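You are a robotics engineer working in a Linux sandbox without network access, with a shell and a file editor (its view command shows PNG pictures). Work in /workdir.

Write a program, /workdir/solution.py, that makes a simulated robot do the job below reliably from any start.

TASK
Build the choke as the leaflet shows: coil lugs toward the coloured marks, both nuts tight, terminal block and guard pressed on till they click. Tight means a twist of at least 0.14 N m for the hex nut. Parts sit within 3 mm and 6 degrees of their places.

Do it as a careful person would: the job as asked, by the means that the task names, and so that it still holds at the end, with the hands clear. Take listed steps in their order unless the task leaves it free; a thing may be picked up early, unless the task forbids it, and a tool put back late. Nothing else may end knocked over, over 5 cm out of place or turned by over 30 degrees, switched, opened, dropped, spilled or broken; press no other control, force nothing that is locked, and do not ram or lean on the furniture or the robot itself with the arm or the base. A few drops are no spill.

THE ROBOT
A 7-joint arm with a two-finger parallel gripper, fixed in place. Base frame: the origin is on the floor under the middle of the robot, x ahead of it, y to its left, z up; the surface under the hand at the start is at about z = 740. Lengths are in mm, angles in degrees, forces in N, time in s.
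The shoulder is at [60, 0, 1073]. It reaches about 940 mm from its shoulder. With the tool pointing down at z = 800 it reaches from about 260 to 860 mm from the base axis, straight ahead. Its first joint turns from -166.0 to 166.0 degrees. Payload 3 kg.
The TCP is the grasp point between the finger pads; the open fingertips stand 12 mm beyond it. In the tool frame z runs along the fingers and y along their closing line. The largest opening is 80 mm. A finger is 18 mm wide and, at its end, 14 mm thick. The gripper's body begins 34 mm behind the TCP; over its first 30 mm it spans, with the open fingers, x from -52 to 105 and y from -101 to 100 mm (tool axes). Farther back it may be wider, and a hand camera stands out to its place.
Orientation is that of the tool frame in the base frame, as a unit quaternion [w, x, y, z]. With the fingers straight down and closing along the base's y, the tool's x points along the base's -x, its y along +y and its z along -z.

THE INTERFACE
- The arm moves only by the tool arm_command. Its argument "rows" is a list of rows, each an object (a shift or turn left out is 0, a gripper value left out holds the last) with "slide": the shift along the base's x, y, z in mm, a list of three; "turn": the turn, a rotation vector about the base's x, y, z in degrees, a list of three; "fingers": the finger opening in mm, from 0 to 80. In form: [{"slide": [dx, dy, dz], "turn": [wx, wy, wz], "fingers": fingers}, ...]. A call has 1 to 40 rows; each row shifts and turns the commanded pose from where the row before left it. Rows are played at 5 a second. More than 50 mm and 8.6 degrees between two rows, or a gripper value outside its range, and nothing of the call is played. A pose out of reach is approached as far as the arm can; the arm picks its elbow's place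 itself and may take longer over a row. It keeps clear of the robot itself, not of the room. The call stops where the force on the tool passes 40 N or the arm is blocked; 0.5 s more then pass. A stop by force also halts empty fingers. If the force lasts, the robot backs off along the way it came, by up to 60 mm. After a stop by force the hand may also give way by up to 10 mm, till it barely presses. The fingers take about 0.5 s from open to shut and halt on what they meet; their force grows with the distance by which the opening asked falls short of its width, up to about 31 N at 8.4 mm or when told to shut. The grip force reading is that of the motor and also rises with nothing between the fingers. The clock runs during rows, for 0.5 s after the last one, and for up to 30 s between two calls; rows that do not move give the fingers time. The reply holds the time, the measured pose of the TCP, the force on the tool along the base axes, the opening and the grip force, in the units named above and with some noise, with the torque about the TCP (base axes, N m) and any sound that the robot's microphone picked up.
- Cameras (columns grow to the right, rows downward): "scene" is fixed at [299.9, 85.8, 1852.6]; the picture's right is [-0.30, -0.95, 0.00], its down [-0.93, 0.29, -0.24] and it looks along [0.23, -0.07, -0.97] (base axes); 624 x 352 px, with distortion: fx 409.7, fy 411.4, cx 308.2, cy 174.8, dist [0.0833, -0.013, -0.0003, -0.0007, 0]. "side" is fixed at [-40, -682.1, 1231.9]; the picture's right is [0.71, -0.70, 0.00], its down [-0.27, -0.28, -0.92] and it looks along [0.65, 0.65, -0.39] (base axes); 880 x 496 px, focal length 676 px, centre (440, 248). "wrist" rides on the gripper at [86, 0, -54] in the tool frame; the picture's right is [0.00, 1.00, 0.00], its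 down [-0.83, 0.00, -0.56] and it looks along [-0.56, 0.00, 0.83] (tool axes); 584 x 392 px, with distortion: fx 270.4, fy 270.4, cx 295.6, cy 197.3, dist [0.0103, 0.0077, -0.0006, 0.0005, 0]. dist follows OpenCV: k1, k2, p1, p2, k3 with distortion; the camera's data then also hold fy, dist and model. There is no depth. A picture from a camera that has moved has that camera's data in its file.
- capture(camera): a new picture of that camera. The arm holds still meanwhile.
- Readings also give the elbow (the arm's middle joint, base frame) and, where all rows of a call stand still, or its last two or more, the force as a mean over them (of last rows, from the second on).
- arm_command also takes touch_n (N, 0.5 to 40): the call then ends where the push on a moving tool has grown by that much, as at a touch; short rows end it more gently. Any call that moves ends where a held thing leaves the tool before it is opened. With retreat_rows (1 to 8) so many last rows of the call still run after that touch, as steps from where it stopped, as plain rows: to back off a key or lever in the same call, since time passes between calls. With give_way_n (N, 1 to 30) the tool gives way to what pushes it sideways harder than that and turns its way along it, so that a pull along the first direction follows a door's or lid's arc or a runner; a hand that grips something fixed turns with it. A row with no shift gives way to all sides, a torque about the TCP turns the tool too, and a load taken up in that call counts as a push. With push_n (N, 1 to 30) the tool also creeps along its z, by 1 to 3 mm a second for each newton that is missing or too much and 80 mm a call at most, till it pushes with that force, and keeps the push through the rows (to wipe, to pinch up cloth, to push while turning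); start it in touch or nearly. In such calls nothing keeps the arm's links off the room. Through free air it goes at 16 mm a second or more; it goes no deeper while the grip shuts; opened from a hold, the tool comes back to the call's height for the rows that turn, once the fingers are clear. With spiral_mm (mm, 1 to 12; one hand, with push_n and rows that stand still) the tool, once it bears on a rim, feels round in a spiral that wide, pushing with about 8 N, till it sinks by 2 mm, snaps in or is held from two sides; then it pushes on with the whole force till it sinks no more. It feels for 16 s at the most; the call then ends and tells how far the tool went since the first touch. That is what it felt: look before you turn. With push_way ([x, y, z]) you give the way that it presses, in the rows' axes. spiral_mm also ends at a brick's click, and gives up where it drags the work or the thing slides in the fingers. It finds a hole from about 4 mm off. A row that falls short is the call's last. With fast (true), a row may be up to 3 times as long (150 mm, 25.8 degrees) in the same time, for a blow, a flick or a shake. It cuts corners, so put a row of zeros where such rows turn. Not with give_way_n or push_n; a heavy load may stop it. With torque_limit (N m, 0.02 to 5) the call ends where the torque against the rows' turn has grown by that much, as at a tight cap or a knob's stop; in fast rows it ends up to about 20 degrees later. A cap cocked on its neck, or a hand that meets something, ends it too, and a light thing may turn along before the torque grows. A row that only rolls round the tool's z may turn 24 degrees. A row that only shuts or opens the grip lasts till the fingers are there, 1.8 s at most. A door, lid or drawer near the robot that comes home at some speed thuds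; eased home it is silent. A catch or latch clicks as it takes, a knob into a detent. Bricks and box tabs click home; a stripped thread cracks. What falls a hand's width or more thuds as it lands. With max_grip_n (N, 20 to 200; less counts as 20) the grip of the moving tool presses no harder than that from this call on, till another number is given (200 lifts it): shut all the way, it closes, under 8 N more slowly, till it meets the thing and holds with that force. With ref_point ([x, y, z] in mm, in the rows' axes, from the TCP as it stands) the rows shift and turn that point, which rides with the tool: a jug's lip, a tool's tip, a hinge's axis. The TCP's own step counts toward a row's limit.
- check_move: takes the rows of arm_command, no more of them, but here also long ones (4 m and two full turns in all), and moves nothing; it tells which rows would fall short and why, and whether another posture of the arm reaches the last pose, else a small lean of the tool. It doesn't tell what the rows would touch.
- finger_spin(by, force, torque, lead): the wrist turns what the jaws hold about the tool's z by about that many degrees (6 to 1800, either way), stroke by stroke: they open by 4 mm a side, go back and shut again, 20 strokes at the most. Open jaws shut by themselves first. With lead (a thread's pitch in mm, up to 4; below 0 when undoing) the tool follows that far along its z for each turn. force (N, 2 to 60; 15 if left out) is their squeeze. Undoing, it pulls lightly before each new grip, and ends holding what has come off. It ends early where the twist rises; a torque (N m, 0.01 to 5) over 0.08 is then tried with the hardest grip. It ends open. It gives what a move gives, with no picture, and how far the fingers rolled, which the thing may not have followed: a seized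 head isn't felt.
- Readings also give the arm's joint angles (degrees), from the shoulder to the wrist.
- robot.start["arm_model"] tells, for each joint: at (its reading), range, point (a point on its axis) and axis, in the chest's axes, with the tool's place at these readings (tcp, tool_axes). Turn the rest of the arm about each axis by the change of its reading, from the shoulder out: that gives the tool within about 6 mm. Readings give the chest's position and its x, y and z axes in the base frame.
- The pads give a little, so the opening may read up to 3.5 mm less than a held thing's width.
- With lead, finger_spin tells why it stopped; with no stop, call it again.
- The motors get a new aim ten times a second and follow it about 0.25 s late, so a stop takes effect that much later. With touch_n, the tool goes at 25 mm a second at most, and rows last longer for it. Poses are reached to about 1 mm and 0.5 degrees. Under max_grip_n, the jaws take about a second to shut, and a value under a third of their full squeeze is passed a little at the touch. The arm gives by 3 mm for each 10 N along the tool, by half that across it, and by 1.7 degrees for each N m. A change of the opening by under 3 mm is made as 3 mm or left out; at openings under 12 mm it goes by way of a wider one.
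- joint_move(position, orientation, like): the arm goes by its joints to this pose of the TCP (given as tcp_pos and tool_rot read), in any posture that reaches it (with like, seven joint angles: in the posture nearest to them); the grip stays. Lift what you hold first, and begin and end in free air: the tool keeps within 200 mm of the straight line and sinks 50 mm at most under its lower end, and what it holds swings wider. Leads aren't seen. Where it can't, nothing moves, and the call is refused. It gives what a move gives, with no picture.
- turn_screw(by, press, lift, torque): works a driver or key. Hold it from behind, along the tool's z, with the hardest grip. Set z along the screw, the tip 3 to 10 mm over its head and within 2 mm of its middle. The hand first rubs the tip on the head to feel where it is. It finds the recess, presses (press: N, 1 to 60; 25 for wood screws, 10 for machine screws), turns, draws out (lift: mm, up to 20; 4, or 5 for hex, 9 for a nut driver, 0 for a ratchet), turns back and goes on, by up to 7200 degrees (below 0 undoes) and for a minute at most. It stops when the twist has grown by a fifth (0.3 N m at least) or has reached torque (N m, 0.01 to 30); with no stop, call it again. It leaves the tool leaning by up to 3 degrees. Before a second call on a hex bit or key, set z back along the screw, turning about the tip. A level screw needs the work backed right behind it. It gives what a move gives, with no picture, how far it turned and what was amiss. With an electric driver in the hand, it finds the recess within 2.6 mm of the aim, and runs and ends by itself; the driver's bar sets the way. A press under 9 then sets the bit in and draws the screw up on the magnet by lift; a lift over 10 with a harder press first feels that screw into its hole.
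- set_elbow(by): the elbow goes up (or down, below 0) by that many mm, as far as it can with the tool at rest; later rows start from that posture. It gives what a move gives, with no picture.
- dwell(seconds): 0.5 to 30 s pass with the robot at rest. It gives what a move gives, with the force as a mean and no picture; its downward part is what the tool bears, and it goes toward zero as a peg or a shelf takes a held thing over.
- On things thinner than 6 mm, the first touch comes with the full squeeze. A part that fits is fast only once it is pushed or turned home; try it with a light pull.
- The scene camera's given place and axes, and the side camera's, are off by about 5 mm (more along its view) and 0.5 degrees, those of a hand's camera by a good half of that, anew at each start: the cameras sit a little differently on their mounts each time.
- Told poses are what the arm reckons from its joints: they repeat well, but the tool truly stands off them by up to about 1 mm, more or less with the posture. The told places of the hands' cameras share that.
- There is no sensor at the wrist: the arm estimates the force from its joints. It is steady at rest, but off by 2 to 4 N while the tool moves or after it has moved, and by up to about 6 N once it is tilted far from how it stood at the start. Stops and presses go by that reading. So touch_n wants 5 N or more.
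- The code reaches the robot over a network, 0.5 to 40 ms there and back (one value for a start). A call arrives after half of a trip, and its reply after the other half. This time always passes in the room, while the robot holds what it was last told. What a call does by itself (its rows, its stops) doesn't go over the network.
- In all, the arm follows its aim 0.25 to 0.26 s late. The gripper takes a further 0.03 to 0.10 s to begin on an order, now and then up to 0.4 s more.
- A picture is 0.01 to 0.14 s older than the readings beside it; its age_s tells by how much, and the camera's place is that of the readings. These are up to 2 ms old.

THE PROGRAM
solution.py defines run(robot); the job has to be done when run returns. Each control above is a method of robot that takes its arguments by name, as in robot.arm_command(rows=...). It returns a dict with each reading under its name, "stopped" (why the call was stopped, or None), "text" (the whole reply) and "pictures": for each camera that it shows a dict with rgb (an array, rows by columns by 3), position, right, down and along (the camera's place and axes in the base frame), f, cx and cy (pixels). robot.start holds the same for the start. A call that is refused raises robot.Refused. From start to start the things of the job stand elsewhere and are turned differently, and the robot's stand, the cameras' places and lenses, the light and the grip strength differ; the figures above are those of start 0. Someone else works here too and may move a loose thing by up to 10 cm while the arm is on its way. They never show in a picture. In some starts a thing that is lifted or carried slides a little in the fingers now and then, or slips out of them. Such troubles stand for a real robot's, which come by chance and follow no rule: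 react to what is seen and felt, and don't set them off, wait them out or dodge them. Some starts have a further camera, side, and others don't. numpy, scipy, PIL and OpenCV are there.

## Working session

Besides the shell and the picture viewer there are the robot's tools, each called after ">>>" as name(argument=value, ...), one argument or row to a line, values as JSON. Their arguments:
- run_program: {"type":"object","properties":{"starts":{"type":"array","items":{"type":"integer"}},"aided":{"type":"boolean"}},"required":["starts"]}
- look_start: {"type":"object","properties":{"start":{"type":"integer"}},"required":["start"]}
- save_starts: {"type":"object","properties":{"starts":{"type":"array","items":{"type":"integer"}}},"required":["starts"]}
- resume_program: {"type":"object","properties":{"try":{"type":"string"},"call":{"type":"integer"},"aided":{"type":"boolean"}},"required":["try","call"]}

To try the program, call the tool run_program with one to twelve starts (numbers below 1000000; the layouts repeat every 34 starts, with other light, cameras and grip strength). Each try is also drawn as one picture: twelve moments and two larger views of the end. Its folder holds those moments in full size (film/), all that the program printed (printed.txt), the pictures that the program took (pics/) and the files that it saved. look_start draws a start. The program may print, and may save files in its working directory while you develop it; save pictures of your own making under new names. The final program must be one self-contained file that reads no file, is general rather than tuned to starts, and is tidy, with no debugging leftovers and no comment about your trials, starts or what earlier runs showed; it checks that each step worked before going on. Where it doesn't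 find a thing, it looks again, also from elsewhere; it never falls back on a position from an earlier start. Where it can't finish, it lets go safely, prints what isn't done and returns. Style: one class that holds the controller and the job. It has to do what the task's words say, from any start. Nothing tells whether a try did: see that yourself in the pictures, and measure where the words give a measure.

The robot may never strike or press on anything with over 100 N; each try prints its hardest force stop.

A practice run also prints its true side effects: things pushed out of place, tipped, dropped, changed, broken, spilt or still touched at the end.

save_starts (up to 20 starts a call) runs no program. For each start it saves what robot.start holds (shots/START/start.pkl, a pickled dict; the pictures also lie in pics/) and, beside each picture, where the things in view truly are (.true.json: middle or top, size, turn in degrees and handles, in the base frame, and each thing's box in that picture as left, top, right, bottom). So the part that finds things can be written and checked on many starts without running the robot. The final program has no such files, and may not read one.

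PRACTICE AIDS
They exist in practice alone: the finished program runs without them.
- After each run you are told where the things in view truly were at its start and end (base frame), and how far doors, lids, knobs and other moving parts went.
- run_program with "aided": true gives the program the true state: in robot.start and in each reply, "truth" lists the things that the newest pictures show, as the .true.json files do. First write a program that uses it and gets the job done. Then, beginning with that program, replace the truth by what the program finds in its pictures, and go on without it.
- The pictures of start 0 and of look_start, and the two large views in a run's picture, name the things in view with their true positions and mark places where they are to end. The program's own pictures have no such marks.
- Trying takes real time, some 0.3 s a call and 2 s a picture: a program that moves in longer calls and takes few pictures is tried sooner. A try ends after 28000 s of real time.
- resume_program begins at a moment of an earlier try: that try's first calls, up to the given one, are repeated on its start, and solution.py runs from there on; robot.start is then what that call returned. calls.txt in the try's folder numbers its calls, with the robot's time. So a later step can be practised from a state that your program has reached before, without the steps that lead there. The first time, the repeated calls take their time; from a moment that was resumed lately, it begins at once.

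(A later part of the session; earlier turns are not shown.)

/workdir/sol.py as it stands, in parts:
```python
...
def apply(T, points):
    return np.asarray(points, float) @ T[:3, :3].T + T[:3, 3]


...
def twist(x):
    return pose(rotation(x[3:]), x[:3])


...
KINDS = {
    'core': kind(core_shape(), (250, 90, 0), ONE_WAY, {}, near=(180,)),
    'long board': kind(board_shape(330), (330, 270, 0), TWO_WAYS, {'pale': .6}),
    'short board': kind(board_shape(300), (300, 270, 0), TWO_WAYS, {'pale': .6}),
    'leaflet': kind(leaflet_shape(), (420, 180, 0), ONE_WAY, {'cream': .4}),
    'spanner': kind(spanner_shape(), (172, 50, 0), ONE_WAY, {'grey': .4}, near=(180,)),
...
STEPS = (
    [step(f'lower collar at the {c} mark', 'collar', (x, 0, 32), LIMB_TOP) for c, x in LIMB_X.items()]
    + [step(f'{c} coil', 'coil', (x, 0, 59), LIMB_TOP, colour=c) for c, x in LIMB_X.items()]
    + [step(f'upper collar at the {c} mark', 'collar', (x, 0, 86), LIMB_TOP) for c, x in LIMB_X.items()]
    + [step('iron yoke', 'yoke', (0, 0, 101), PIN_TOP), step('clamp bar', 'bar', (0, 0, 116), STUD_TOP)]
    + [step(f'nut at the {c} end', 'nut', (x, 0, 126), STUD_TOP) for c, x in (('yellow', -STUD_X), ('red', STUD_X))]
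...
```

```bash
cd /workdir && cat src/c_vision.py src/d_search.py src/e_arm.py
```

```text
# ---------------------------------------------------------------- fitting shapes to pictures

def make_view(picture, mount, opening):
    """A wrist picture.  mount: how the camera truly sits against its told place."""
    u, _, vt = np.linalg.svd(np.array([picture['right'], picture['down'], picture['along']], float).T)
    told = pose(u @ vt, picture['position'])
    return SimpleNamespace(
        rgb=picture['rgb'], told=told, camera=told @ mount, tool=told @ inv(CAMERA), opening=round(opening),
        size=np.array(picture['rgb'].shape[1::-1]), centre=np.array([picture['cx'], picture['cy']]),
        focal=np.array([picture['f'], picture.get('fy', picture['f'])]),
        dist=np.array(picture.get('dist', np.zeros(5)), float), blockers=[])


def lens(view, points):
    """The pixels of points given in the camera's frame."""
    x, y = np.moveaxis(np.clip(points[..., :2] / np.maximum(points[..., 2:], 1.), -3, 3), -1, 0)
    k1, k2, p1, p2, k3 = view.dist
    r2 = np.minimum(x * x + y * y, 2.2)
    gain = 1 + r2 * (k1 + r2 * (k2 + r2 * k3))
    return view.centre + view.focal * np.stack([x * gain + 2 * p1 * x * y + p2 * (r2 + 2 * x * x),
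                                                y * gain + p1 * (r2 + 2 * y * y) + 2 * p2 * x * y], -1)


def project(view, points):
    return lens(view, apply(inv(view.camera), points))


def sample(image, pixels):
    """The image's values at a grid of pixels."""
    return cv2.remap(image, np.asarray(pixels, np.float32), None, cv2.INTER_LINEAR, borderMode=cv2.BORDER_REPLICATE)


def in_sight(view, points, others=()):
    """Which points of the room are in the picture, with neither the hand nor another thing before them."""
    local = apply(inv(view.camera), points)
    pixels = lens(view, local)
    seen = (local[:, 2] > 25) & (pixels > 4).all(1) & (pixels < view.size - 5).all(1)
    eye = view.camera[:3, 3]
    blockers = [(fingers(view.opening), view.tool, 1.)] + [(o.shape, o.pose, .8) for o in (*view.blockers, *others)]
    for shape, T, grow in blockers:
        if seen.any():
            rays = points[seen] - eye
            nearest = np.clip(rays @ (T[:3, 3] - eye) / (rays * rays).sum(1), 0, 1)
            if np.linalg.norm(eye + rays * nearest[:, None] - T[:3, 3], axis=1).min() < shape.radius + 2:
                seen[seen] = ~hidden(shape, apply(inv(T), eye), apply(inv(T), points[seen]), grow)
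    return seen


def seen_edges(view, shape, T, others=()):
    """The points and directions, in its own frame, of those edges of a shape that the view shows."""
    eye = apply(inv(T), view.camera[:3, 3])
    points, directions = outline(shape, eye)
    seen = ~hidden(shape, eye, points, -.3)
    seen[seen] = in_sight(view, apply(T, points[seen]), others)
    return points[seen], directions[seen]


def match_edges(view, C, points, directions, reach):
    """Looks across each edge for the picture's edge, at most reach pixels off.  C: the shape in the camera's frame.

    Gives the pixels found, the normals, and a weight from 0 to 1 for how plain each edge is.
    """
    pixels = lens(view, apply(C, points))
    tangent = unit(lens(view, apply(C, points + .5 * directions)) - pixels)
    normal = tangent[:, ::-1] * (1, -1)
    across = np.arange(-reach - 1.5, reach + 1.6, .5)
    grid = pixels[:, None] + across[None, :, None] * normal[:, None]
    profile = sum(sample(view.rgb, grid + k * tangent[:, None]).astype(np.float32) for k in (-1, 0, 1)) / 3
    profile = (profile[:, 2:] + 2 * profile[:, 1:-1] + profile[:, :-2]) / 4
    slope = np.linalg.norm(profile[:, 2:] - profile[:, :-2], axis=2)
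    across, inner = across[3:-3], slope[:, 1:-1]
    peak = (inner >= slope[:, :-2]) & (inner > slope[:, 2:])
    best = (peak * inner / (inner + 15) * np.exp(-(across / reach) ** 2)).argmax(1)
    rows = np.arange(len(best))
    a, b, c = slope[rows, best], slope[rows, best + 1], slope[rows, best + 2]
    offset = across[best] + .25 * np.clip((a - c) / np.minimum(a - 2 * b + c, -1e-6), -1, 1)
    return pixels + offset[:, None] * normal, normal, peak[rows, best] * b * b / (b * b + 50)


def edge_terms(view, C, points, found, normal):
    """The misses in pixels, and how they change with a twist of the shape and with one of the camera."""
    local = apply(C, points)
    miss = ((lens(view, local) - found) * normal).sum(1)
    side = normal * view.focal / local[:, 2:]
    push = np.c_[side, -(side * local[:, :2]).sum(1) / local[:, 2]]
    own = push @ C[:3, :3]
    return miss, np.c_[own, np.radians(np.cross(points, own))], -np.c_[push, np.radians(np.cross(local, push))]


LOOSE, RESTING, LEVEL = (10, 10, 5, 10, 10, 10), (10, 10, .5, .4, .4, 10), (30, 30, .05, .01, .01, 10)


def fit(shape, T, views, reaches=(4, 2.5, 1.5), spread=LOOSE, others=(), axes=np.eye(3)):
    """Moves a shape from pose T till its edges lie on those in the views.

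    spread: how far it may plausibly be from there, along and about the base's axes, or others that are given.
    Gives the pose, the share of its edges in sight that were found, and how much they speak for that pose.
    """
    expected, to_axes = T, np.kron(np.eye(2), axes.T @ T[:3, :3])
    stiffness = to_axes.T @ np.diag(.5 / np.square(spread)) @ to_axes
    for reach in reaches:
        matches = []
        for view in views:
            points, directions = seen_edges(view, shape, T, others)
            if len(points) > 8:
                matches.append((view, points, *match_edges(view, inv(view.camera) @ T, points, directions, reach)))
        if not matches:
            return SimpleNamespace(pose=T, share=0., proof=0.)
        plain = np.concatenate([m[4] for m in matches])
        for _ in range(3):
            terms = [edge_terms(view, inv(view.camera) @ T, points, found, normal)
                     for view, points, found, normal, _ in matches]
            miss, J = (np.concatenate([t[k] for t in terms]) for k in (0, 1))
            weighted = J.T * plain / (1 + (miss / (reach / 4)) ** 2)
            T = T @ twist(-np.linalg.solve(weighted @ J + stiffness,
                                           weighted @ miss + stiffness @ untwist(inv(expected) @ T)))
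    hits = plain * np.exp(-(miss / .8) ** 2)
    return SimpleNamespace(pose=T, share=hits.mean(), proof=(hits - .25).sum())


def calibrate(core, T, views, mount):
    """Finds the core's pose together with how the camera sits on the hand, from views all round the core."""
    stiffness = np.diag(.5 / np.square([30, 30, 2, .2, .2, 30, 3, 3, 3, .4, .4, .4]))
    expected = T
    for reach in (6, 4, 3, 2, 1.5, 1.5):
        matches = []
        for view in views:
            view.camera = view.told @ mount
            points, directions = seen_edges(view, core, T)
            if len(points) > 8:
                matches.append((view, points, *match_edges(view, inv(view.camera) @ T, points, directions, reach)))
        plain = np.concatenate([m[4] for m in matches])
        for _ in range(3):
            terms = [edge_terms(view, inv(view.told @ mount) @ T, points, found, normal)
                     for view, points, found, normal, _ in matches]
            miss, J = np.concatenate([t[0] for t in terms]), np.concatenate([np.c_[t[1], t[2]] for t in terms])
            weighted = J.T * plain / (1 + (miss / (reach / 4)) ** 2) / 10
            off = np.r_[untwist(inv(expected) @ T), untwist(mount)]
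            change = -np.linalg.solve(weighted @ J + stiffness, weighted @ miss + stiffness @ off)
            T, mount = T @ twist(change[:6]), mount @ twist(change[6:])
    return T, mount, (plain * np.exp(-(miss / .8) ** 2)).mean()


# ---------------------------------------------------------------- finding things in pictures

def ground_grid(middle, size, cell):
    """A level grid round a point.  It runs along the base's x from column to column."""
    counts = np.array([next_fast_len(int(s / cell)) for s in size])
    return SimpleNamespace(corner=np.asarray(middle[:2]) - counts * cell / 2, cell=cell, counts=counts)


def from_above(views, grid, z):
    """Lays the views onto a level plane.  Gives its colours, its edges and where it was seen.

    An edge is a complex number: twice the angle of its normal, and up to 1 long for how plain it is.
    """
    x, y = np.meshgrid(*(grid.corner[k] + grid.cell * np.arange(grid.counts[k]) for k in (0, 1)))
    colours, edges, total = np.zeros((*x.shape, 3), np.float32), np.zeros(x.shape, np.complex64), np.zeros(x.shape)
    for view in views:
        eye = view.camera[:3, 3]
        near = np.hypot(x - eye[0], y - eye[1]) < 1.5 * (eye[2] - z)
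        if not near.any():
            continue
        box = tuple(slice(k.min(), k.max() + 1) for k in np.nonzero(near))
        local = apply(inv(view.camera), np.stack([x[box], y[box], np.full(x[box].shape, z)], -1))
        pixels = lens(view, local)
        seen = near[box] & (local[..., 2] > 30) & (sample(free_pixels(view), pixels) > 250)
        weight = cv2.GaussianBlur(cv2.erode(seen.astype(np.float32), np.ones((5, 5))), (5, 5), 0) * seen
        weight *= (200 / np.linalg.norm(local, axis=-1)) ** 8
        rgb = sample(cv2.GaussianBlur(view.rgb, (0, 0), .8), pixels).astype(np.float32)
        gx, gy = (cv2.Sobel(np.log(rgb + 20), -1, *order, scale=1 / 8) for order in ((1, 0), (0, 1)))
        slope = (gx * gx - gy * gy).sum(2) + 2j * (gx * gy).sum(2)
        edges[box] += weight * slope / (np.abs(slope) + .004)
        colours[box] += weight[..., None] * rgb
        total[box] += weight
    divisor = np.maximum(total, 1e-12).astype(np.float32)
    return SimpleNamespace(colours=colours / divisor[..., None], edges=edges / divisor, seen=total > 1e-9, grid=grid, z=z)


def free_pixels(view):
    """A mask of the picture without its rim and the fingers."""
    mask = np.zeros(view.size[::-1], np.uint8)
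    mask[2:-2, 2:-2] = 255
    for solid in fingers(view.opening).solids:
        hull = cv2.convexHull(project(view, apply(view.tool, solid)).astype(np.int32))
        cv2.fillConvexPoly(mask, hull, 0)
        cv2.polylines(mask, [hull], True, 0, 14)
    return mask


def top_edges(shape, lie):
    """The level edges that stand out most from above, for a shape that lies so: their points, directions and height."""
    seen = ~hidden(shape, apply(inv(lie), 1e4 * UP), shape.points, -.3)
    points, directions = apply(lie, shape.points[seen]), apply(lie, shape.directions[seen])
    z = np.where(np.abs(directions[:, 2]) < .3, points[:, 2], -1e3)
    level = max(z[z > -1e3], key=lambda h: (np.abs(z - h) < 2.5).sum() * (100 + h))
    keep = np.abs(z - level) < 6
    return points[keep, :2] @ (1, 1j), directions[keep, :2] @ (1, 1j), level


def likely_places(plan, points, directions, full_turn):
    """Slides and turns a pattern of edges over a plan.  Gives (score, x, y, heading), the best first."""
    cell, (width, height) = plan.grid.cell, plan.grid.counts
    spectrum = fft2(plan.edges)
    best, best_turn = np.zeros((height, width), np.float32), np.zeros((height, width), np.float32)
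    for a in np.linspace(0, full_turn, int(np.radians(full_turn) * np.abs(points).max() / cell / 2.5) + 2, False):
        spin = np.exp(1j * np.radians(a))
        pattern = np.zeros((height, width), np.complex64)
        cells = points * spin / cell
        np.add.at(pattern, (np.round(cells.imag).astype(int) % height, np.round(cells.real).astype(int) % width),
                  -(directions * spin) ** 2 / len(points))
        score = ifft2(spectrum * fft2(pattern).conj()).real
        best_turn[score > best] = a
        best = np.maximum(best, score)
    rows, columns = np.nonzero((best > .12) & (best >= cv2.dilate(best, np.ones((9, 9)))))
    return sorted(zip(best[rows, columns], *(plan.grid.corner + cell * np.c_[columns, rows]).T, best_turn[rows, columns]),
                  reverse=True)


def colours_at(views, points, others=()):
    """The colours that the views show at points of the room."""
    pixels = [project(view, points[in_sight(view, points, others)]) for view in views]
    return np.concatenate([sample(v.rgb, p[None])[0] for v, p in zip(views, pixels) if len(p)] + [np.zeros((0, 3))])


def paint_shares(colours, grey):
    """The share that each paint has among some colours.  grey: how the boards look in this light."""
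    r, g, b = ((colours + 3) / grey).T
    red, blue = np.log(r / g), np.log(b / g)
    paints = {'pale': (np.abs(red) < .22) & (np.abs(blue) < .35) & (g > .3),
              'grey': (np.abs(red) < .13) & (np.abs(blue) < .22) & (g > .2),
              'cream': (red > -.02) & (red < .2) & (blue < -.03) & (blue > -.4) & (g > .45),
              'black': (r + g + b < 1.6) & (np.abs(red) < .2),
              'brown': (red > .12) & (blue < -.05)}
    return {name: hits.sum() / max(len(colours), 1) for name, hits in paints.items()}


def hues_at(views, points, others, grey):
    """How far the colours at some points lean from grey toward yellow, green and red."""
    r, g, b = ((colours_at(views, points, others) + 3) / grey).T
    tint = (np.log(r / g) + 1j * np.log(b / g)).sum() / max(len(g), 1)
    return {name: (tint * np.exp(-1j * np.radians(hue))).real for name, hue in HUES.items()}


def shows_marks(views, core, grey):
    """Whether the coloured marks are where a core has them, rather than on the other side of its plate."""
    contrasts = [np.subtract(*(hues_at(views, apply(core.pose @ shift(x, y), MARK), [core], grey)[colour] for y in (0, 74)))
                 for colour, x in LIMB_X.items()]
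    return np.median(contrasts) > .12


def ground_level(ground, points):
    """The height of the bench or the board under each point."""
    levels = np.zeros(len(points))
    for o in ground:
        over = (np.abs(apply(inv(o.pose), points)[:, :2]) < o.shape.high[:2]).all(1)
        levels[over] = np.maximum(levels[over], o.pose[2, 3] + o.shape.high[2])
    return levels


def lay_down(shape, T, ground):
    """Lets a shape sink and tip from pose T till it rests on the ground."""
    points = apply(T, shape.frame)
    arms = points - T[:3, 3]
    z, a, b = linprog((1, 0, 0), -np.c_[np.ones(len(arms)), arms[:, :2]], arms[:, 2] - ground_level(ground, points),
                      bounds=[(None, None), (-.35, .35), (-.35, .35)]).x
    return pose(rotation(np.degrees([b, -a, 0])) @ T[:3, :3], (*T[:2, 3], z))


def fit_part(shape, T, views, ground, others):
    """Fits a loose part as resting on the ground, or in any pose if that suits the views much better."""
    free = fit(shape, T, views, (6, 4, 2.5, 1.5), LOOSE, others)
    free.proof -= .2 * abs(free.proof)
    fits = [free]
    for start in (T, free.pose):
        for reaches in ((6, 4), (2.5, 1.5)):
            found = fit(shape, lay_down(shape, start, ground), views, reaches, RESTING, others)
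            start = found.pose
        fits.append(found)
        if found.share > .7:
            break
    return max(fits, key=lambda f: f.proof)


def sight_lines(spec):
    """Directions, in its own frame, from which a kind of thing looks different."""
    z, a = np.linspace(-.995, .995, 180), 2.4 * np.arange(180)
    lines = np.c_[np.sqrt(1 - z * z) * np.cos(a), np.sqrt(1 - z * z) * np.sin(a), z]
    like = np.array([(S @ turn('z', a))[:3, :3] for S in spec.alike for a in (0, *spec.near)])
    rank = (like @ lines.T).transpose(2, 0, 1) @ (.2, .5, 1)
    return lines[rank[:, 0] > rank.max(1) - .02]


def likely_poses(spec, view, middle, known, grey):
    """Poses of any tilt round a point in which a kind of thing would explain edges that no known thing does.

    Gives (score, pose), the best first.
    """
    upright = shift(*middle) @ pose(rotation(swing(view.camera[:3, 3] - middle, UP))) @ shift(*-middle)
    turned = SimpleNamespace(**{**vars(view), 'camera': upright @ view.camera, 'tool': upright @ view.tool})
    eye, cell = turned.camera[:3, 3], 2 if spec.shape.radius < 60 else 3
    explained = apply(upright, np.concatenate([apply(o.pose, seen_edges(view, o.shape, o.pose, [
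        q for q in known if q is not o])[0]) for o in known]))
    found = []
    for z in middle[2] + np.array([-65, -25, 15, 55]):
        plan = from_above([turned], ground_grid(middle, (230 + spec.shape.radius,) * 2, cell), z)
        cells = (eye + (explained - eye) * ((z - eye[2]) / (explained[:, 2:] - eye[2])))[:, :2] - plan.grid.corner
        mask = np.ones(plan.edges.shape, np.float32)
        for x, y in np.round(cells / cell).astype(int):
            cv2.circle(mask, (int(x), int(y)), 1, .25, -1)
        plan.edges *= mask
        for line in sight_lines(spec):
            lie = pose(rotation(swing(line, UP)))
            seen = ~hidden(spec.shape, 1e4 * line, spec.shape.points, -.3) & (np.abs(spec.shape.directions @ line) < .9)
            points, directions = (apply(lie, v[seen])[:, :2] for v in (spec.shape.points, spec.shape.directions))
            for score, x, y, a in likely_places(plan, points @ (1, 1j), unit(directions) @ (1, 1j), 360)[:4]:
                T = pose(rotation(swing(UP, eye - (x, y, z))), (x, y, z)) @ turn('z', a) @ lie
                if painted_as(spec, T, plan, grey):
                    found.append((score, inv(upright) @ T))
    return sorted(found, key=lambda lead: -lead[0])


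def painted_as(spec, T, plan, grey):
    """Whether a plan has the colours of a kind of thing at pose T."""
    cells = (apply(T, spec.shape.inner)[None, :, :2] - plan.grid.corner) / plan.grid.cell
    shares = paint_shares(sample(plan.colours, cells)[0], grey)
    return all(shares[paint] >= least for paint, least in spec.paint.items())


def best_views(views, shape, T, count, least=.15, others=()):
    """The nearest of the views that show at least a certain share of a shape."""
    points = apply(T, shape.inner[::max(1, len(shape.inner) // 20)])
    shares = [in_sight(view, points, others).mean() for view in views]
    order = sorted(range(len(views)), key=lambda k: gap(views[k].camera, T) / (shares[k] + .01))
    return [views[k] for k in order if shares[k] > least][:count]


def upward(part):
    """The axis of a part, in its own frame, that points up most nearly."""
    axes = np.r_[np.eye(3), -np.eye(3)]
    if part.kind == 'nut':
        axes = np.array([UP, -UP] + [T[:3, 1] for T in turns('z', 6)])
    return axes[(axes @ part.pose[2, :3]).argmax()]


def flips_needed(kind, up):
    """How many quarter turns in the fingers it takes to bring a part upright when that axis of it points up."""
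    if any(S[:3, 2] @ up > .9 for S in KINDS[kind].alike):
        return 0
    return 1 if any(abs(np.cross(up, UP) @ line) > .9 for line, _, _ in KINDS[kind].grips) else 2
# ---------------------------------------------------------------- the arm

FOREARM_RADIUS = 62.
CLEAR_OF_STRETCH = (0, 0, 0, 22, 0, 35, 0)  # added to the joints' lower limits, to keep elbow and wrist bent
ELBOW_ASIDE = (0, 0, 0, 4, 0, 0, 0)  # added to the upper limits: the arm folds further by swinging its elbow aside


def make_arm(start):
    model, chest = start['arm_model'], np.array(start['chest position'], float)
    u, _, vt = np.linalg.svd(np.array(model['tool_axes'], float).T)
    return SimpleNamespace(at=np.array(model['at'], float), range=np.array(model['range'], float),
                           points=np.array(model['point'], float) + chest, axes=unit(np.array(model['axis'], float)),
                           tool=pose(u @ vt, np.array(model['tcp']) + chest))


def forward(arm, joints):
    """For each row of joint angles: the tool's turn and place, and a point and the axis of each joint."""
    R, p = np.tile(np.eye(3), (len(joints), 1, 1)), np.zeros((len(joints), 3))
    points, axes = [], []
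    for point, axis, change in zip(arm.points, arm.axes, np.radians(joints - arm.at).T):
        points.append(R @ point + p)
        axes.append(R @ axis)
        K = np.cross(np.eye(3), axis)
        R = R @ (np.eye(3) + np.sin(change)[:, None, None] * K + (1 - np.cos(change))[:, None, None] * (K @ K))
        p = points[-1] - R @ point
    return R @ arm.tool[:3, :3], R @ arm.tool[:3, 3] + p, np.stack(points, 1), np.stack(axes, 1)


def polar(arm, T):
    """A tool pose as azimuth, radius and height about the shoulder, the wrist's roll, and the lean (two numbers)."""
    out = T[:3, 3] - arm.points[0]
    local = (turn('z', -heading(out)) @ T)[:3, :3]
    lean = swing(-UP, local[:, 2])
    roll = wrap(heading(-(rotation(-lean) @ local)[:, 0]), -arm.range[6].mean())
    return np.array([heading(out), np.hypot(*out[:2]), T[2, 3], roll, *lean[:2]])


def from_polar(arm, values):
    azimuth, radius, z, roll, *lean = values
    return (shift(*arm.points[0, :2]) @ turn('z', azimuth) @ pose(rotation([*lean, 0]), (radius, 0, z))
            @ turn('z', roll) @ DOWN)


def postures(arm, poses):
    """The joint angles for each tool pose, elbow up, and the degrees left to the nearest joint's limit.

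    A pose out of reach has less than none left.
    """
    poses = np.array(poses)
    joints = np.array([[p[0], 20, 0, 110, 0, 50, -p[3]] for p in (polar(arm, T) for T in poses)], float)
    low, high = arm.range.T + (CLEAR_OF_STRETCH, ELBOW_ASIDE)
    freedom = np.array([1, 1, .1, 1, 1, 1, 1])
    for _ in range(30):
        R, p, points, axes = forward(arm, joints)
        error = np.c_[(poses[:, :3, 3] - p) / 300,
                      Rotation.from_matrix(poses[:, :3, :3] @ R.transpose(0, 2, 1)).as_rotvec()]
        J = np.concatenate([np.cross(axes, p[:, None] - points) / 300, axes], 2)
        solved = np.linalg.solve((J * freedom[:, None]).transpose(0, 2, 1) @ J + 1e-3 * np.eye(6), error[..., None])
        change = np.degrees((J @ solved)[..., 0] * freedom)
        change *= np.minimum(1, 25 / (np.abs(change).max(1, keepdims=True) + 1e-9))
        joints = np.clip(joints + change, low - 3, high + 3)
    spare = np.minimum(joints - low, high - joints).min(1)
    return joints, np.where(np.linalg.norm(error, axis=1) < .004, spare, -10.)


def forearms(arm, joints):
    """For each posture, the middles of balls that cover the wrist and the forearm."""
    _, _, points, axes = forward(arm, joints)
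    wrist, elbow, side = points[:, 5], points[:, 3], axes[:, 5]
    return np.stack([wrist + k * (elbow - wrist) + s * side for k, s in
                     ((0, -65), (0, 0), (0, 65), (.25, -45), (.25, 45), (.5, 0), (.75, 0), (1, 0))], 1)
```

```bash
cd /workdir && cat n.sh dev.py dry.py ph.py | head -190; for d in runs/021_* runs/022_*; do awk '/STEP (iron yoke|clamp bar)/{s=$0} /STEP (nut|term|upper|lower)/{s=""} s!="" && /seated/{print FILENAME, substr(s,index(s,"STEP")+5), $0}' $d/notes.txt | cut -c6-140; done | head -60
```

```text
#!/bin/bash
# n.sh RUN_START regex [after] [max]
d=$(ls -d /workdir/runs/*_start$1|tail -1); grep -E -A${3:-0} ${B:+-B$B} "${2:-.}" $d/notes.txt | grep -v '^--' | head -${4:-60} | sed -E 's/ cpu[0-9]+//; s/ +/ /g' | cut -c1-${W:-170}
import sys,time,pickle,traceback,copy; sys.path.insert(0,'/workdir')
import sol
from sol import *
np.set_printoptions(suppress=True,precision=2,linewidth=250)
def fmt(w):
    if isinstance(w,(float,np.floating)): return f'{w:.2f}'
    if isinstance(w,(tuple,list)): return '('+' '.join(map(fmt,w))+')'
    return str(w).replace('\n',' ')
class Dev(ChokeBuilder):
    drop=0; drop_at=None; drops=0; window=(0,16); most=99; kinds=None
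    def note(self,*w): print(f"{self.reply['clock']:.0f}",f'c{self.robot.n}',f'v{len(self.log)-1}',f'cpu{time.process_time()-self.t0:.0f}',*map(fmt,w),file=self.out,flush=True)
    def note_stop(self,ended):
        if not ended: self.note('stop',str(self.reply['stopped']).replace('the force on the tool ','').split(';')[0],self.tool[:3,3],self.reply['ft_force'],np.round(self.reply['joint angles']))
        if self.reply.get('heard'): self.note('heard',self.reply['heard'])
    def take(self,part,g):
        ok=super().take(part,g)
        self.drop_at=None
        if ok and self.drops<self.most and self.rng.random()<self.drop and (not self.kinds or part.kind in self.kinds): self.drop_at=self.reply['clock']+self.rng.uniform(*self.window)
        return ok
    def follow(self,path,opening=None,**o):
        if self.held and self.drop_at is not None and not o and opening is None:
            k=max(0,int((self.drop_at-self.reply['clock'])*5))
            if k<len(path):
                self.drop_at=None; self.drops+=1
                if k: super().follow(path[:k])
                self.note('DROP',self.held.kind,untwist(inv(self.core.pose)@self.tool@inv(self.grasp)).round())
                super().follow([self.aim]*2,min(80,self.opening+12)); self.opening=0; self.check_hold()
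        return super().follow(path,opening,**o)
    def snap(self):
        v=super().snap(); w=copy.copy(v); w.blockers=[]; w.rgb=cv2.imencode('.png',v.rgb)[1]
        self.log.append((w,[(o.kind,o.pose.copy(),o is self.held) for o in self.boards+self.things])); return v
    def do(self,step):
        self.states[(step.name,self.robot.n)]=self.state(); super().do(step)
    def state(self):
        def bare(o): return dict(kind=o.kind,pose=o.pose.copy(),colour=o.colour,seated=o.seated,margin=o.margin,name=next((n for n,b in self.built.items() if b is o),None),held=o is self.held)
        return dict(ground=[bare(o) for o in self.boards],things=[bare(o) for o in self.things],lost=[bare(o) for o in self.lost],done=set(self.done),aim=self.aim,mount=self.mount,grey=self.grey,grasp=self.grasp,width=self.width)
    def restore(self,s):
        def full(d):
            o=thing(d['kind'],d['pose'],margin=d['margin']); o.colour=d['colour']; o.seated=d['seated']
            if d['name']: self.built[d['name']]=o
            if d['held']: self.held=o
            if d['kind']=='core': self.core=o
            return o
        self.boards=[full(d) for d in s['ground']]; self.things=[full(d) for d in s['things']]; self.lost=[full(d) for d in s.get('lost',[])]
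        self.done=set(s.get('done',self.built))
        self.aim,self.mount,self.grey,self.grasp,self.width=(s[k] for k in('aim','mount','grey','grasp','width'))
class Count:
    def __init__(s,r): s.r=r; s.n=0; s.start=r.start; s.Refused=r.Refused
    def __getattr__(s,k):
        f=getattr(s.r,k)
        def g(**kw): s.n+=1; return f(**kw)
        return g
def run(robot,resume=None,last=None,**drop):
    b=Dev(Count(robot)); b.out=open('notes.txt','w'); b.log=[]; b.states={}; b.t0=time.process_time(); vars(b).update(drop)
    b.rng=np.random.default_rng(int(robot.start['pictures']['scene']['rgb'].sum()) if robot.start.get('pictures',{}).get('scene') else 0)
    if resume:
        d,call=resume; key,s=next((k,s) for k,s in pickle.load(open(f'/workdir/runs/{d}/states.pkl','rb')).items() if k[1]==call)
        b.restore(s); b.robot.n=call; b.survey=lambda:None
    if last is not None:
        todo=b.to_do; b.to_do=lambda: [s for s in todo() if STEPS.index(s)<=last]
    try: b.run()
    except Exception: traceback.print_exc(file=b.out); print('CRASH')
    b.note('END'); b.out.close(); pickle.dump(b.log,open('log.pkl','wb')); pickle.dump(b.states,open('states.pkl','wb'))
"""Dry run of the planner on recorded worlds, without vision or physics."""
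import sys,pickle,glob,time,io,contextlib
import sol,dev
from sol import *
class Fake:
    class Refused(Exception): pass
    def __init__(s,start): s.start=start; s.n=0; s.rows=0
class Dry(dev.Dev):
    verbose=False
    def note(self,*w):
        if w[0] in('direct','move','SETBACK','STEP','push') or self.verbose:
            self.lines.append(' '.join(map(dev.fmt,w)))
    def follow(self,path,opening=None,**o):
        if path: self.aim=self.tool=path[-1]; self.robot.rows+=len(path)+2.5
        if opening is not None: self.opening=opening or self.want
        self.reply=dict(self.reply,grasp_force=31.,heard='snap',stopped=None)
        return True
    def snap(self):
        if self.held: self.held.pose=self.tool@inv(self.grasp)
        return None
    def take(self,part,g): self.want=g.width-.5; return super().take(part,g)
    def measure(self,kind,T,views,but=None):
        o=thing(kind,T); o.share=o.proof=.8; return o
    def inspect(self,part):
        self.look_at(part.pose[:3,3],160+part.shape.radius/2,but=part); part.views=[None]; return part
    def forget_moved(self,views): return []
    def look_in_hand(self,view): pass
    def settle(self,goal): self.follow([goal])
    def insert(self,step,home,lift): self.follow([shift(z=lift)@home]); self.clicked=True
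    def fasten(self,step): self.see_nut=lambda *a,**k:0; self.rise(40); self.go_to_nut(step); self.rise(40)
    def search_bench(self): raise RuntimeError('search')
    def search_lost(self): return True
    def mend_posture(self): pass
sol.fit=lambda shape,T,*a,**k: SimpleNamespace(pose=T,share=.8,proof=100.)
START=pickle.load(open('shots/0/start.pkl','rb'))
def make(state):
    b=Dry(Fake(START)); b.lines=[]; b.rng=np.random.default_rng(0); b.states={}; b.log=[]; b.want=0; b.restore(state); b.tool=b.aim; return b
def world(n):
    fs=sorted(glob.glob(f'v/state{n}.pkl'))
    if fs: return pickle.load(open(fs[0],'rb'))
    W=[dict(kind=k,pose=T,colour=c,margin=2. if k=='core' else m,seated=False,name=None,held=False) for k,T,c,m in pickle.load(open(f'v/world{n}.pkl','rb'))]
    return dict(ground=[d for d in W if 'board' in d['kind']],things=[d for d in W if 'board' not in d['kind']],aim=shift(400,0,1050)@DOWN,mount=np.eye(4),grey=0,grasp=None,width=None)
def state_at(d,call): return next(s for k,s in pickle.load(open(f'runs/{d}/states.pkl','rb')).items() if k[1]==call)
def dry(n,state=None):
    b=make(state or world(n)); t=time.process_time(); bad=[]
    for st in STEPS:
        if st.name in b.built: continue
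        with contextlib.redirect_stdout(io.StringIO()): ok=b.attempt(st.name,lambda:b.do(st),2)
        if not ok:
            bad.append(st.name+': '+b.lines[-1][8:]); P=[o for o in b.things if o.kind==st.kind and not o.seated and o.colour==st.colour]
            o=b.held or (P[0] if P else thing(st.kind,np.eye(4)))
            if not P and not b.held: b.things.append(o)
            else: bad[-1]+=f' r={np.hypot(o.pose[0,3]-60,o.pose[1,3]):.0f} in core {(inv(b.core.pose)@o.pose)[:3,3].round()} up {upward(o)}'
            b.held=None; o.pose=b.core.pose@st.seat; o.seated=True; o.margin=.3; b.built[st.name]=o
    mv=[l.split()[1]+'('+l.split()[2][1:]+','+l.split()[3]+')' if l[0]=='m' else ('DRAG ' if 'True' in l else 'PUSH ')+l.split()[1] for l in b.lines if l.startswith(('move','push')) and 'None' not in l]
    return b,f"{n}: cpu {time.process_time()-t:.0f} motion {b.robot.rows/5:.0f}s setbacks {sum(l.startswith('SETB') for l in b.lines)} {' '.join(mv)}"+''.join('\n    FAIL '+x for x in bad)
if __name__=='__main__':
    from multiprocessing import Pool
    ns=[int(a) for a in sys.argv[1].split(',')] if sys.argv[1]!='all' else sorted({int(''.join(filter(str.isdigit,f))) for f in glob.glob('v/world*.pkl')+glob.glob('v/state*.pkl')})
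    def one(n):
        import signal
        def late(*a): raise TimeoutError
        signal.signal(signal.SIGALRM,late); signal.alarm(70)
        try: b,s=dry(n)
        except TimeoutError: return f"{n}: TIMEOUT"
        finally: signal.alarm(0)
        return s+('\n'+'\n'.join(b.lines) if len(sys.argv)>2 else '')
    for s in Pool(2).imap(one,ns): print(s,flush=True)
from show import *
import sol,pickle
from multiprocessing import Pool
class R: pass
r=R(); r.start=pickle.load(open('shots/0/start.pkl','rb'))
class B(ChokeBuilder):
    def note(self,*w): pass
def groups(b,o,V,but=None):
    H=[];D=[]
    for v in best_views(V,o.shape,o.pose,3):
        P,d=seen_edges(v,o.shape,o.pose,b.others(but))
        if len(P)>8:
            C=inv(v.camera)@o.pose; f,n,pl=match_edges(v,C,P,d,1.5); m=edge_terms(v,C,P,f,n)[0]; H.append(pl*np.exp(-(m/.8)**2)); D.append(np.abs(d[:,0])>.95)
    H,D=np.concatenate(H),np.concatenate(D)
    return H.mean(),H[D].mean() if D.sum()>5 else 1,H[~D].mean() if (~D).sum()>5 else 1
def one(d):
    L=pickle.load(open(d+'/log.pkl','rb')); s=list(pickle.load(open(d+'/states.pkl','rb')).values())[0]
    k=next(i for i,(v,T) in enumerate(L) if len(T)>15); V=[v for v,_ in L[:k-5]][-11:]
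    for v in V: v.rgb=cv2.imdecode(v.rgb,1); v.camera=v.told@s['mount']
    b=B(r); b.grey=s['grey']; b.things=[thing(o['kind'],o['pose']) for o in s['things']]; b.core=b.things[0]; b.boards=[thing(o['kind'],o['pose']) for o in s['ground']]
    out=[]
    for q in b.loose():
        o=b.measure(q.kind,q.pose,V,but=q)
        if o.share: out.append((1,o.kind,o.proof,*groups(b,o,V,q)))
    pa=b.plans(V,b.core.pose[:3,3],1400)
    for k in PARTS:
        for lie in KINDS[k].lies[:3]:
            for o in b.leads(k,lie,V,pa,2):
                if not b.taken(k,o.pose): out.append((0,k,o.proof,*groups(b,o,V),d[9:],tuple((inv(b.core.pose)@o.pose)[:3,3].round())))
    return out
A=sum(Pool(2).map(one,sorted(glob.glob('runs/02[12]_*'))),[]); pickle.dump(A,open('v/ph.pkl','wb'))
np.set_printoptions(suppress=True,precision=2,linewidth=200)
for k in PARTS:
    for t in (1,0):
        X=np.array([a[2:6] for a in A if a[0]==t and a[1]==k])
        if len(X): print(k,'true' if t else 'FALSE',len(X),'proof,share,along,across',*(np.percentile(X,p,0) for p in ((0,5,50) if t else (50,90,100))))
021_start10/notes.txt iron yoke 654 c395 v125 cpu69 seated [-0.39 -0.2   0.71 -0.12  0.18  0.27] 0.75 0.75
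021_start10/notes.txt clamp bar 741 c443 v136 cpu73 seated [-0.62  1.06  1.07 -1.46  0.4   0.01] 0.71 0.71
021_start12/notes.txt iron yoke 521 c326 v98 cpu43 seated [ 0.08  0.1   0.54  1.21  0.2  -0.09] 0.77 0.77
021_start12/notes.txt clamp bar 562 c354 v105 cpu44 seated [-0.51  1.01  0.19  0.42  0.29  0.08] 0.84 0.84
021_start15/notes.txt iron yoke 493 c316 v95 cpu33 seated [ 0.29  0.22  0.35 -0.43  0.    0.03] 0.82 0.82
021_start15/notes.txt clamp bar 560 c358 v104 cpu35 seated [ 0.11  0.21  1.08  0.53  0.21 -0.09] 0.86 0.86
021_start16/notes.txt iron yoke 530 c326 v94 cpu37 seated [0.43 0.02 0.72 0.19 0.22 0.21] 0.79 0.79
021_start16/notes.txt clamp bar 573 c352 v101 cpu38 seated [0.04 0.33 1.11 0.01 0.17 0.06] 0.86 0.86
021_start17/notes.txt iron yoke 589 c348 v102 cpu50 seated [-0.15 -0.11  0.63  0.57 -0.06 -0.21] 0.87 0.87
021_start17/notes.txt clamp bar 633 c374 v109 cpu51 seated [0.14 0.48 1.16 0.47 0.31 0.39] 0.88 0.88
021_start18/notes.txt iron yoke 488 c323 v92 cpu37 seated [-0.18  0.02  1.77  0.33  0.57 -0.22] 0.71 0.71
021_start18/notes.txt clamp bar 534 c350 v99 cpu38 seated [-0.21  0.27  2.17 -1.22  0.3   0.37] 0.70 0.70
021_start2/notes.txt iron yoke 463 c295 v90 cpu39 seated [0.17 0.13 1.33 0.39 0.43 0.11] 0.75 0.75
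021_start2/notes.txt clamp bar 498 c320 v97 cpu40 seated [-0.12 -0.35  1.8  -0.03  0.35 -0.09] 0.70 0.70
021_start3/notes.txt iron yoke 617 c376 v112 cpu55 seated [-0.23  0.12  0.93  0.29  0.47  0.04] 0.82 0.82
021_start3/notes.txt clamp bar 716 c428 v123 cpu58 seated [ 0.09 -1.15  1.69  1.54  0.67  0.09] 0.84 0.84
021_start4/notes.txt iron yoke 490 c305 v89 cpu35 seated [-0.    0.29  0.85 -0.39  0.03  0.2 ] 0.76 0.76
021_start4/notes.txt clamp bar 532 c331 v96 cpu36 seated [-0.26 -0.27  1.65  1.13  0.38  0.1 ] 0.85 0.85
021_start7/notes.txt iron yoke 493 c317 v97 cpu37 seated [ 0.36  0.31  0.97 -0.67  0.27 -0.19] 0.73 0.73
021_start7/notes.txt clamp bar 531 c342 v104 cpu38 seated [-0.01  0.02  1.77  0.41  0.45 -0.2 ] 0.84 0.84
021_start9/notes.txt iron yoke 460 c304 v87 cpu31 seated [-0.37  0.2   0.29 -0.24 -0.32  0.38] 0.83 0.83
021_start9/notes.txt clamp bar 508 c334 v94 cpu33 seated [ 0.12 -0.33  1.07  0.44  0.17 -0.11] 0.87 0.87
022_start1/notes.txt iron yoke 547 c327 v97 cpu45 seated [ 0.68  0.04  1.09  0.15  0.43 -0.07] 0.76 0.76
022_start1/notes.txt clamp bar 635 c372 v108 cpu50 seated [-0.22 -0.    0.88  0.66  0.39  0.03] 0.84 0.84
022_start19/notes.txt iron yoke 468 c303 v89 cpu35 seated [-0.15 -0.06  0.43 -0.1  -0.05 -0.24] 0.82 0.82
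022_start19/notes.txt clamp bar 528 c334 v96 cpu37 seated [-0.34 -0.35  0.42  0.61 -0.04  0.15] 0.82 0.82
022_start20/notes.txt iron yoke 505 c310 v87 cpu39 seated [ 0.25 -0.12  0.72  0.33 -0.07 -0.24] 0.84 0.84
022_start20/notes.txt clamp bar 540 c336 v94 cpu41 seated [ 0.27  0.33  1.08  0.03 -0.06 -0.03] 0.80 0.80
022_start21/notes.txt iron yoke 622 c361 v102 cpu59 seated [-0.24  0.33  0.6  -1.36  0.12 -0.15] 0.81 0.81
022_start21/notes.txt clamp bar 663 c388 v109 cpu60 seated [-0.03 -0.16  0.89  0.74  0.39 -0.02] 0.87 0.87
022_start22/notes.txt iron yoke 574 c358 v96 cpu44 seated [ 0.21 -0.08  0.77 -0.12  0.25  0.29] 0.83 0.83
022_start22/notes.txt clamp bar 638 c399 v105 cpu46 seated [-0.56  0.37  0.72 -0.77  0.22 -0.03] 0.84 0.84
022_start23/notes.txt iron yoke 628 c362 v104 cpu50 seated [-0.15  0.17  1.29  0.46  0.34 -0.02] 0.77 0.77
022_start23/notes.txt clamp bar 695 c407 v115 cpu54 seated [-0.19 -2.01  3.38  3.95  0.13  0.35] 0.61 0.49
022_start23/notes.txt clamp bar 701 c412 v117 cpu54 seated [ 0.41 -1.84 -0.03  2.6   0.13  0.38] 0.71 0.71
022_start24/notes.txt iron yoke 548 c340 v101 cpu46 seated [ 0.16 -0.23  0.6   0.02  0.24  0.19] 0.84 0.84
022_start24/notes.txt clamp bar 589 c366 v108 cpu47 seated [-0.27 -0.27  0.52  0.68  0.26  0.13] 0.88 0.88
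022_start25/notes.txt iron yoke 631 c385 v104 cpu62 seated [-0.55  0.01  0.53 -0.65  0.01 -0.39] 0.83 0.83
022_start25/notes.txt clamp bar 685 c413 v111 cpu64 seated [0.04 0.66 0.96 0.6  0.16 0.26] 0.85 0.85
022_start29/notes.txt iron yoke 655 c381 v106 cpu47 seated [-0.07  0.38  0.96 -1.11 -0.11  0.05] 0.79 0.79
022_start29/notes.txt clamp bar 694 c407 v113 cpu48 seated [-0.21  0.71  1.44 -0.03  0.31  0.  ] 0.84 0.84
022_start30/notes.txt iron yoke 492 c313 v94 cpu41 seated [0.21 0.23 0.81 2.21 0.22 0.04] 0.80 0.80
022_start30/notes.txt clamp bar 532 c337 v101 cpu43 seated [-0.37 -0.14  0.78  0.38  0.23 -0.12] 0.88 0.88
022_start31/notes.txt iron yoke 653 c391 v118 cpu56 seated [-0.15 -0.02  2.28  0.25  1.08 -0.25] 0.69 0.69
022_start31/notes.txt clamp bar 878 c503 v152 cpu82 seated [-0.42 -0.67  3.17 -0.65  0.8  -0.07] 0.70 0.70
022_start31/notes.txt clamp bar 884 c509 v154 cpu82 seated [-0.22 -1.01  3.32 -4.72  0.51 -0.04] 0.65 0.65
022_start31/notes.txt clamp bar 893 c517 v156 cpu82 seated [-0.34 -0.82  3.33 -3.47  0.6  -0.02] 0.68 0.68
022_start33/notes.txt iron yoke 634 c373 v105 cpu50 seated [-0.12  0.12  0.79  0.12  0.33  0.2 ] 0.78 0.78
022_start33/notes.txt clamp bar 685 c403 v112 cpu51 seated [-0.65 -0.78  1.13  0.94  0.4   0.04] 0.83 0.83
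```

```bash
cd /workdir && cat > x.py <<'E'
import glob,re,numpy as np,sol
from sol import *
D={}
for d in sorted(glob.glob('runs/02[012]_*')):
    k=None
    for l in open(d+'/notes.txt'):
        if ' STEP ' in l:
            n=l.split(' STEP ')[1].strip(); k=next(s.kind for s in STEPS if s.name==n)
        m=re.search(r'seated \[(.*?)\] (\S+)',l)
        if m:
            x=np.array(m[1].split(),float); C=KINDS[k].shape.corners
            D.setdefault(k,[]).append(((apply(twist(x),C)-C)[:,2].max() if k in('coil','bar','block','guard') else abs(x[2])+(apply(twist(np.r_[0,0,0,x[3:]]),C)-C)[:,2].max(),d[5:],float(m[2])))
for k,v in D.items():
    v.sort(); print(k,len(v),round(2.5+KINDS[k].shape.radius/25,1),np.percentile([a[0] for a in v],(50,90)).round(1),[(round(a,1),b,c) for a,b,c in v[-5:]])
E
python x.py
```

```text
collar 207 4.0 [1.4 2.9] [(np.float64(3.8), '021_start7', 0.85), (np.float64(4.1), '021_start12', 0.91), (np.float64(4.4), '022_start1', 0.76), (np.float64(4.5), '022_start23', 0.85), (np.float64(6.0), '020_start1', 0.78)]
coil 104 4.2 [0.9 1.7] [(np.float64(1.8), '022_start33', 0.87), (np.float64(2.2), '020_start1', 0.85), (np.float64(8.9), '021_start11', 0.29), (np.float64(10.5), '021_start11', 0.37), (np.float64(24.8), '021_start11', 0.26)]
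yoke 30 5.5 [1.1 2. ] [(np.float64(1.8), '022_start23', 0.77), (np.float64(2.0), '021_start2', 0.75), (np.float64(2.0), '020_start8', 0.82), (np.float64(2.6), '021_start18', 0.71), (np.float64(3.7), '022_start31', 0.69)]
bar 32 7.2 [1.8 4.3] [(np.float64(3.4), '021_start3', 0.84), (np.float64(4.4), '022_start23', 0.61), (np.float64(4.9), '022_start31', 0.7), (np.float64(5.3), '022_start31', 0.68), (np.float64(5.3), '022_start31', 0.65)]
block 25 4.4 [0.6 0.9] [(np.float64(0.8), '022_start33', 0.68), (np.float64(0.8), '020_start8', 0.66), (np.float64(0.9), '022_start21', 0.69), (np.float64(1.1), '022_start23', 0.53), (np.float64(1.2), '021_start3', 0.64)]
guard 25 4.4 [0.4 1.2] [(np.float64(0.9), '021_start15', 0.68), (np.float64(1.0), '020_start8', 0.78), (np.float64(1.3), '021_start18', 0.72), (np.float64(2.2), '020_start14', 0.66), (np.float64(2.5), '022_start1', 0.54)]
```

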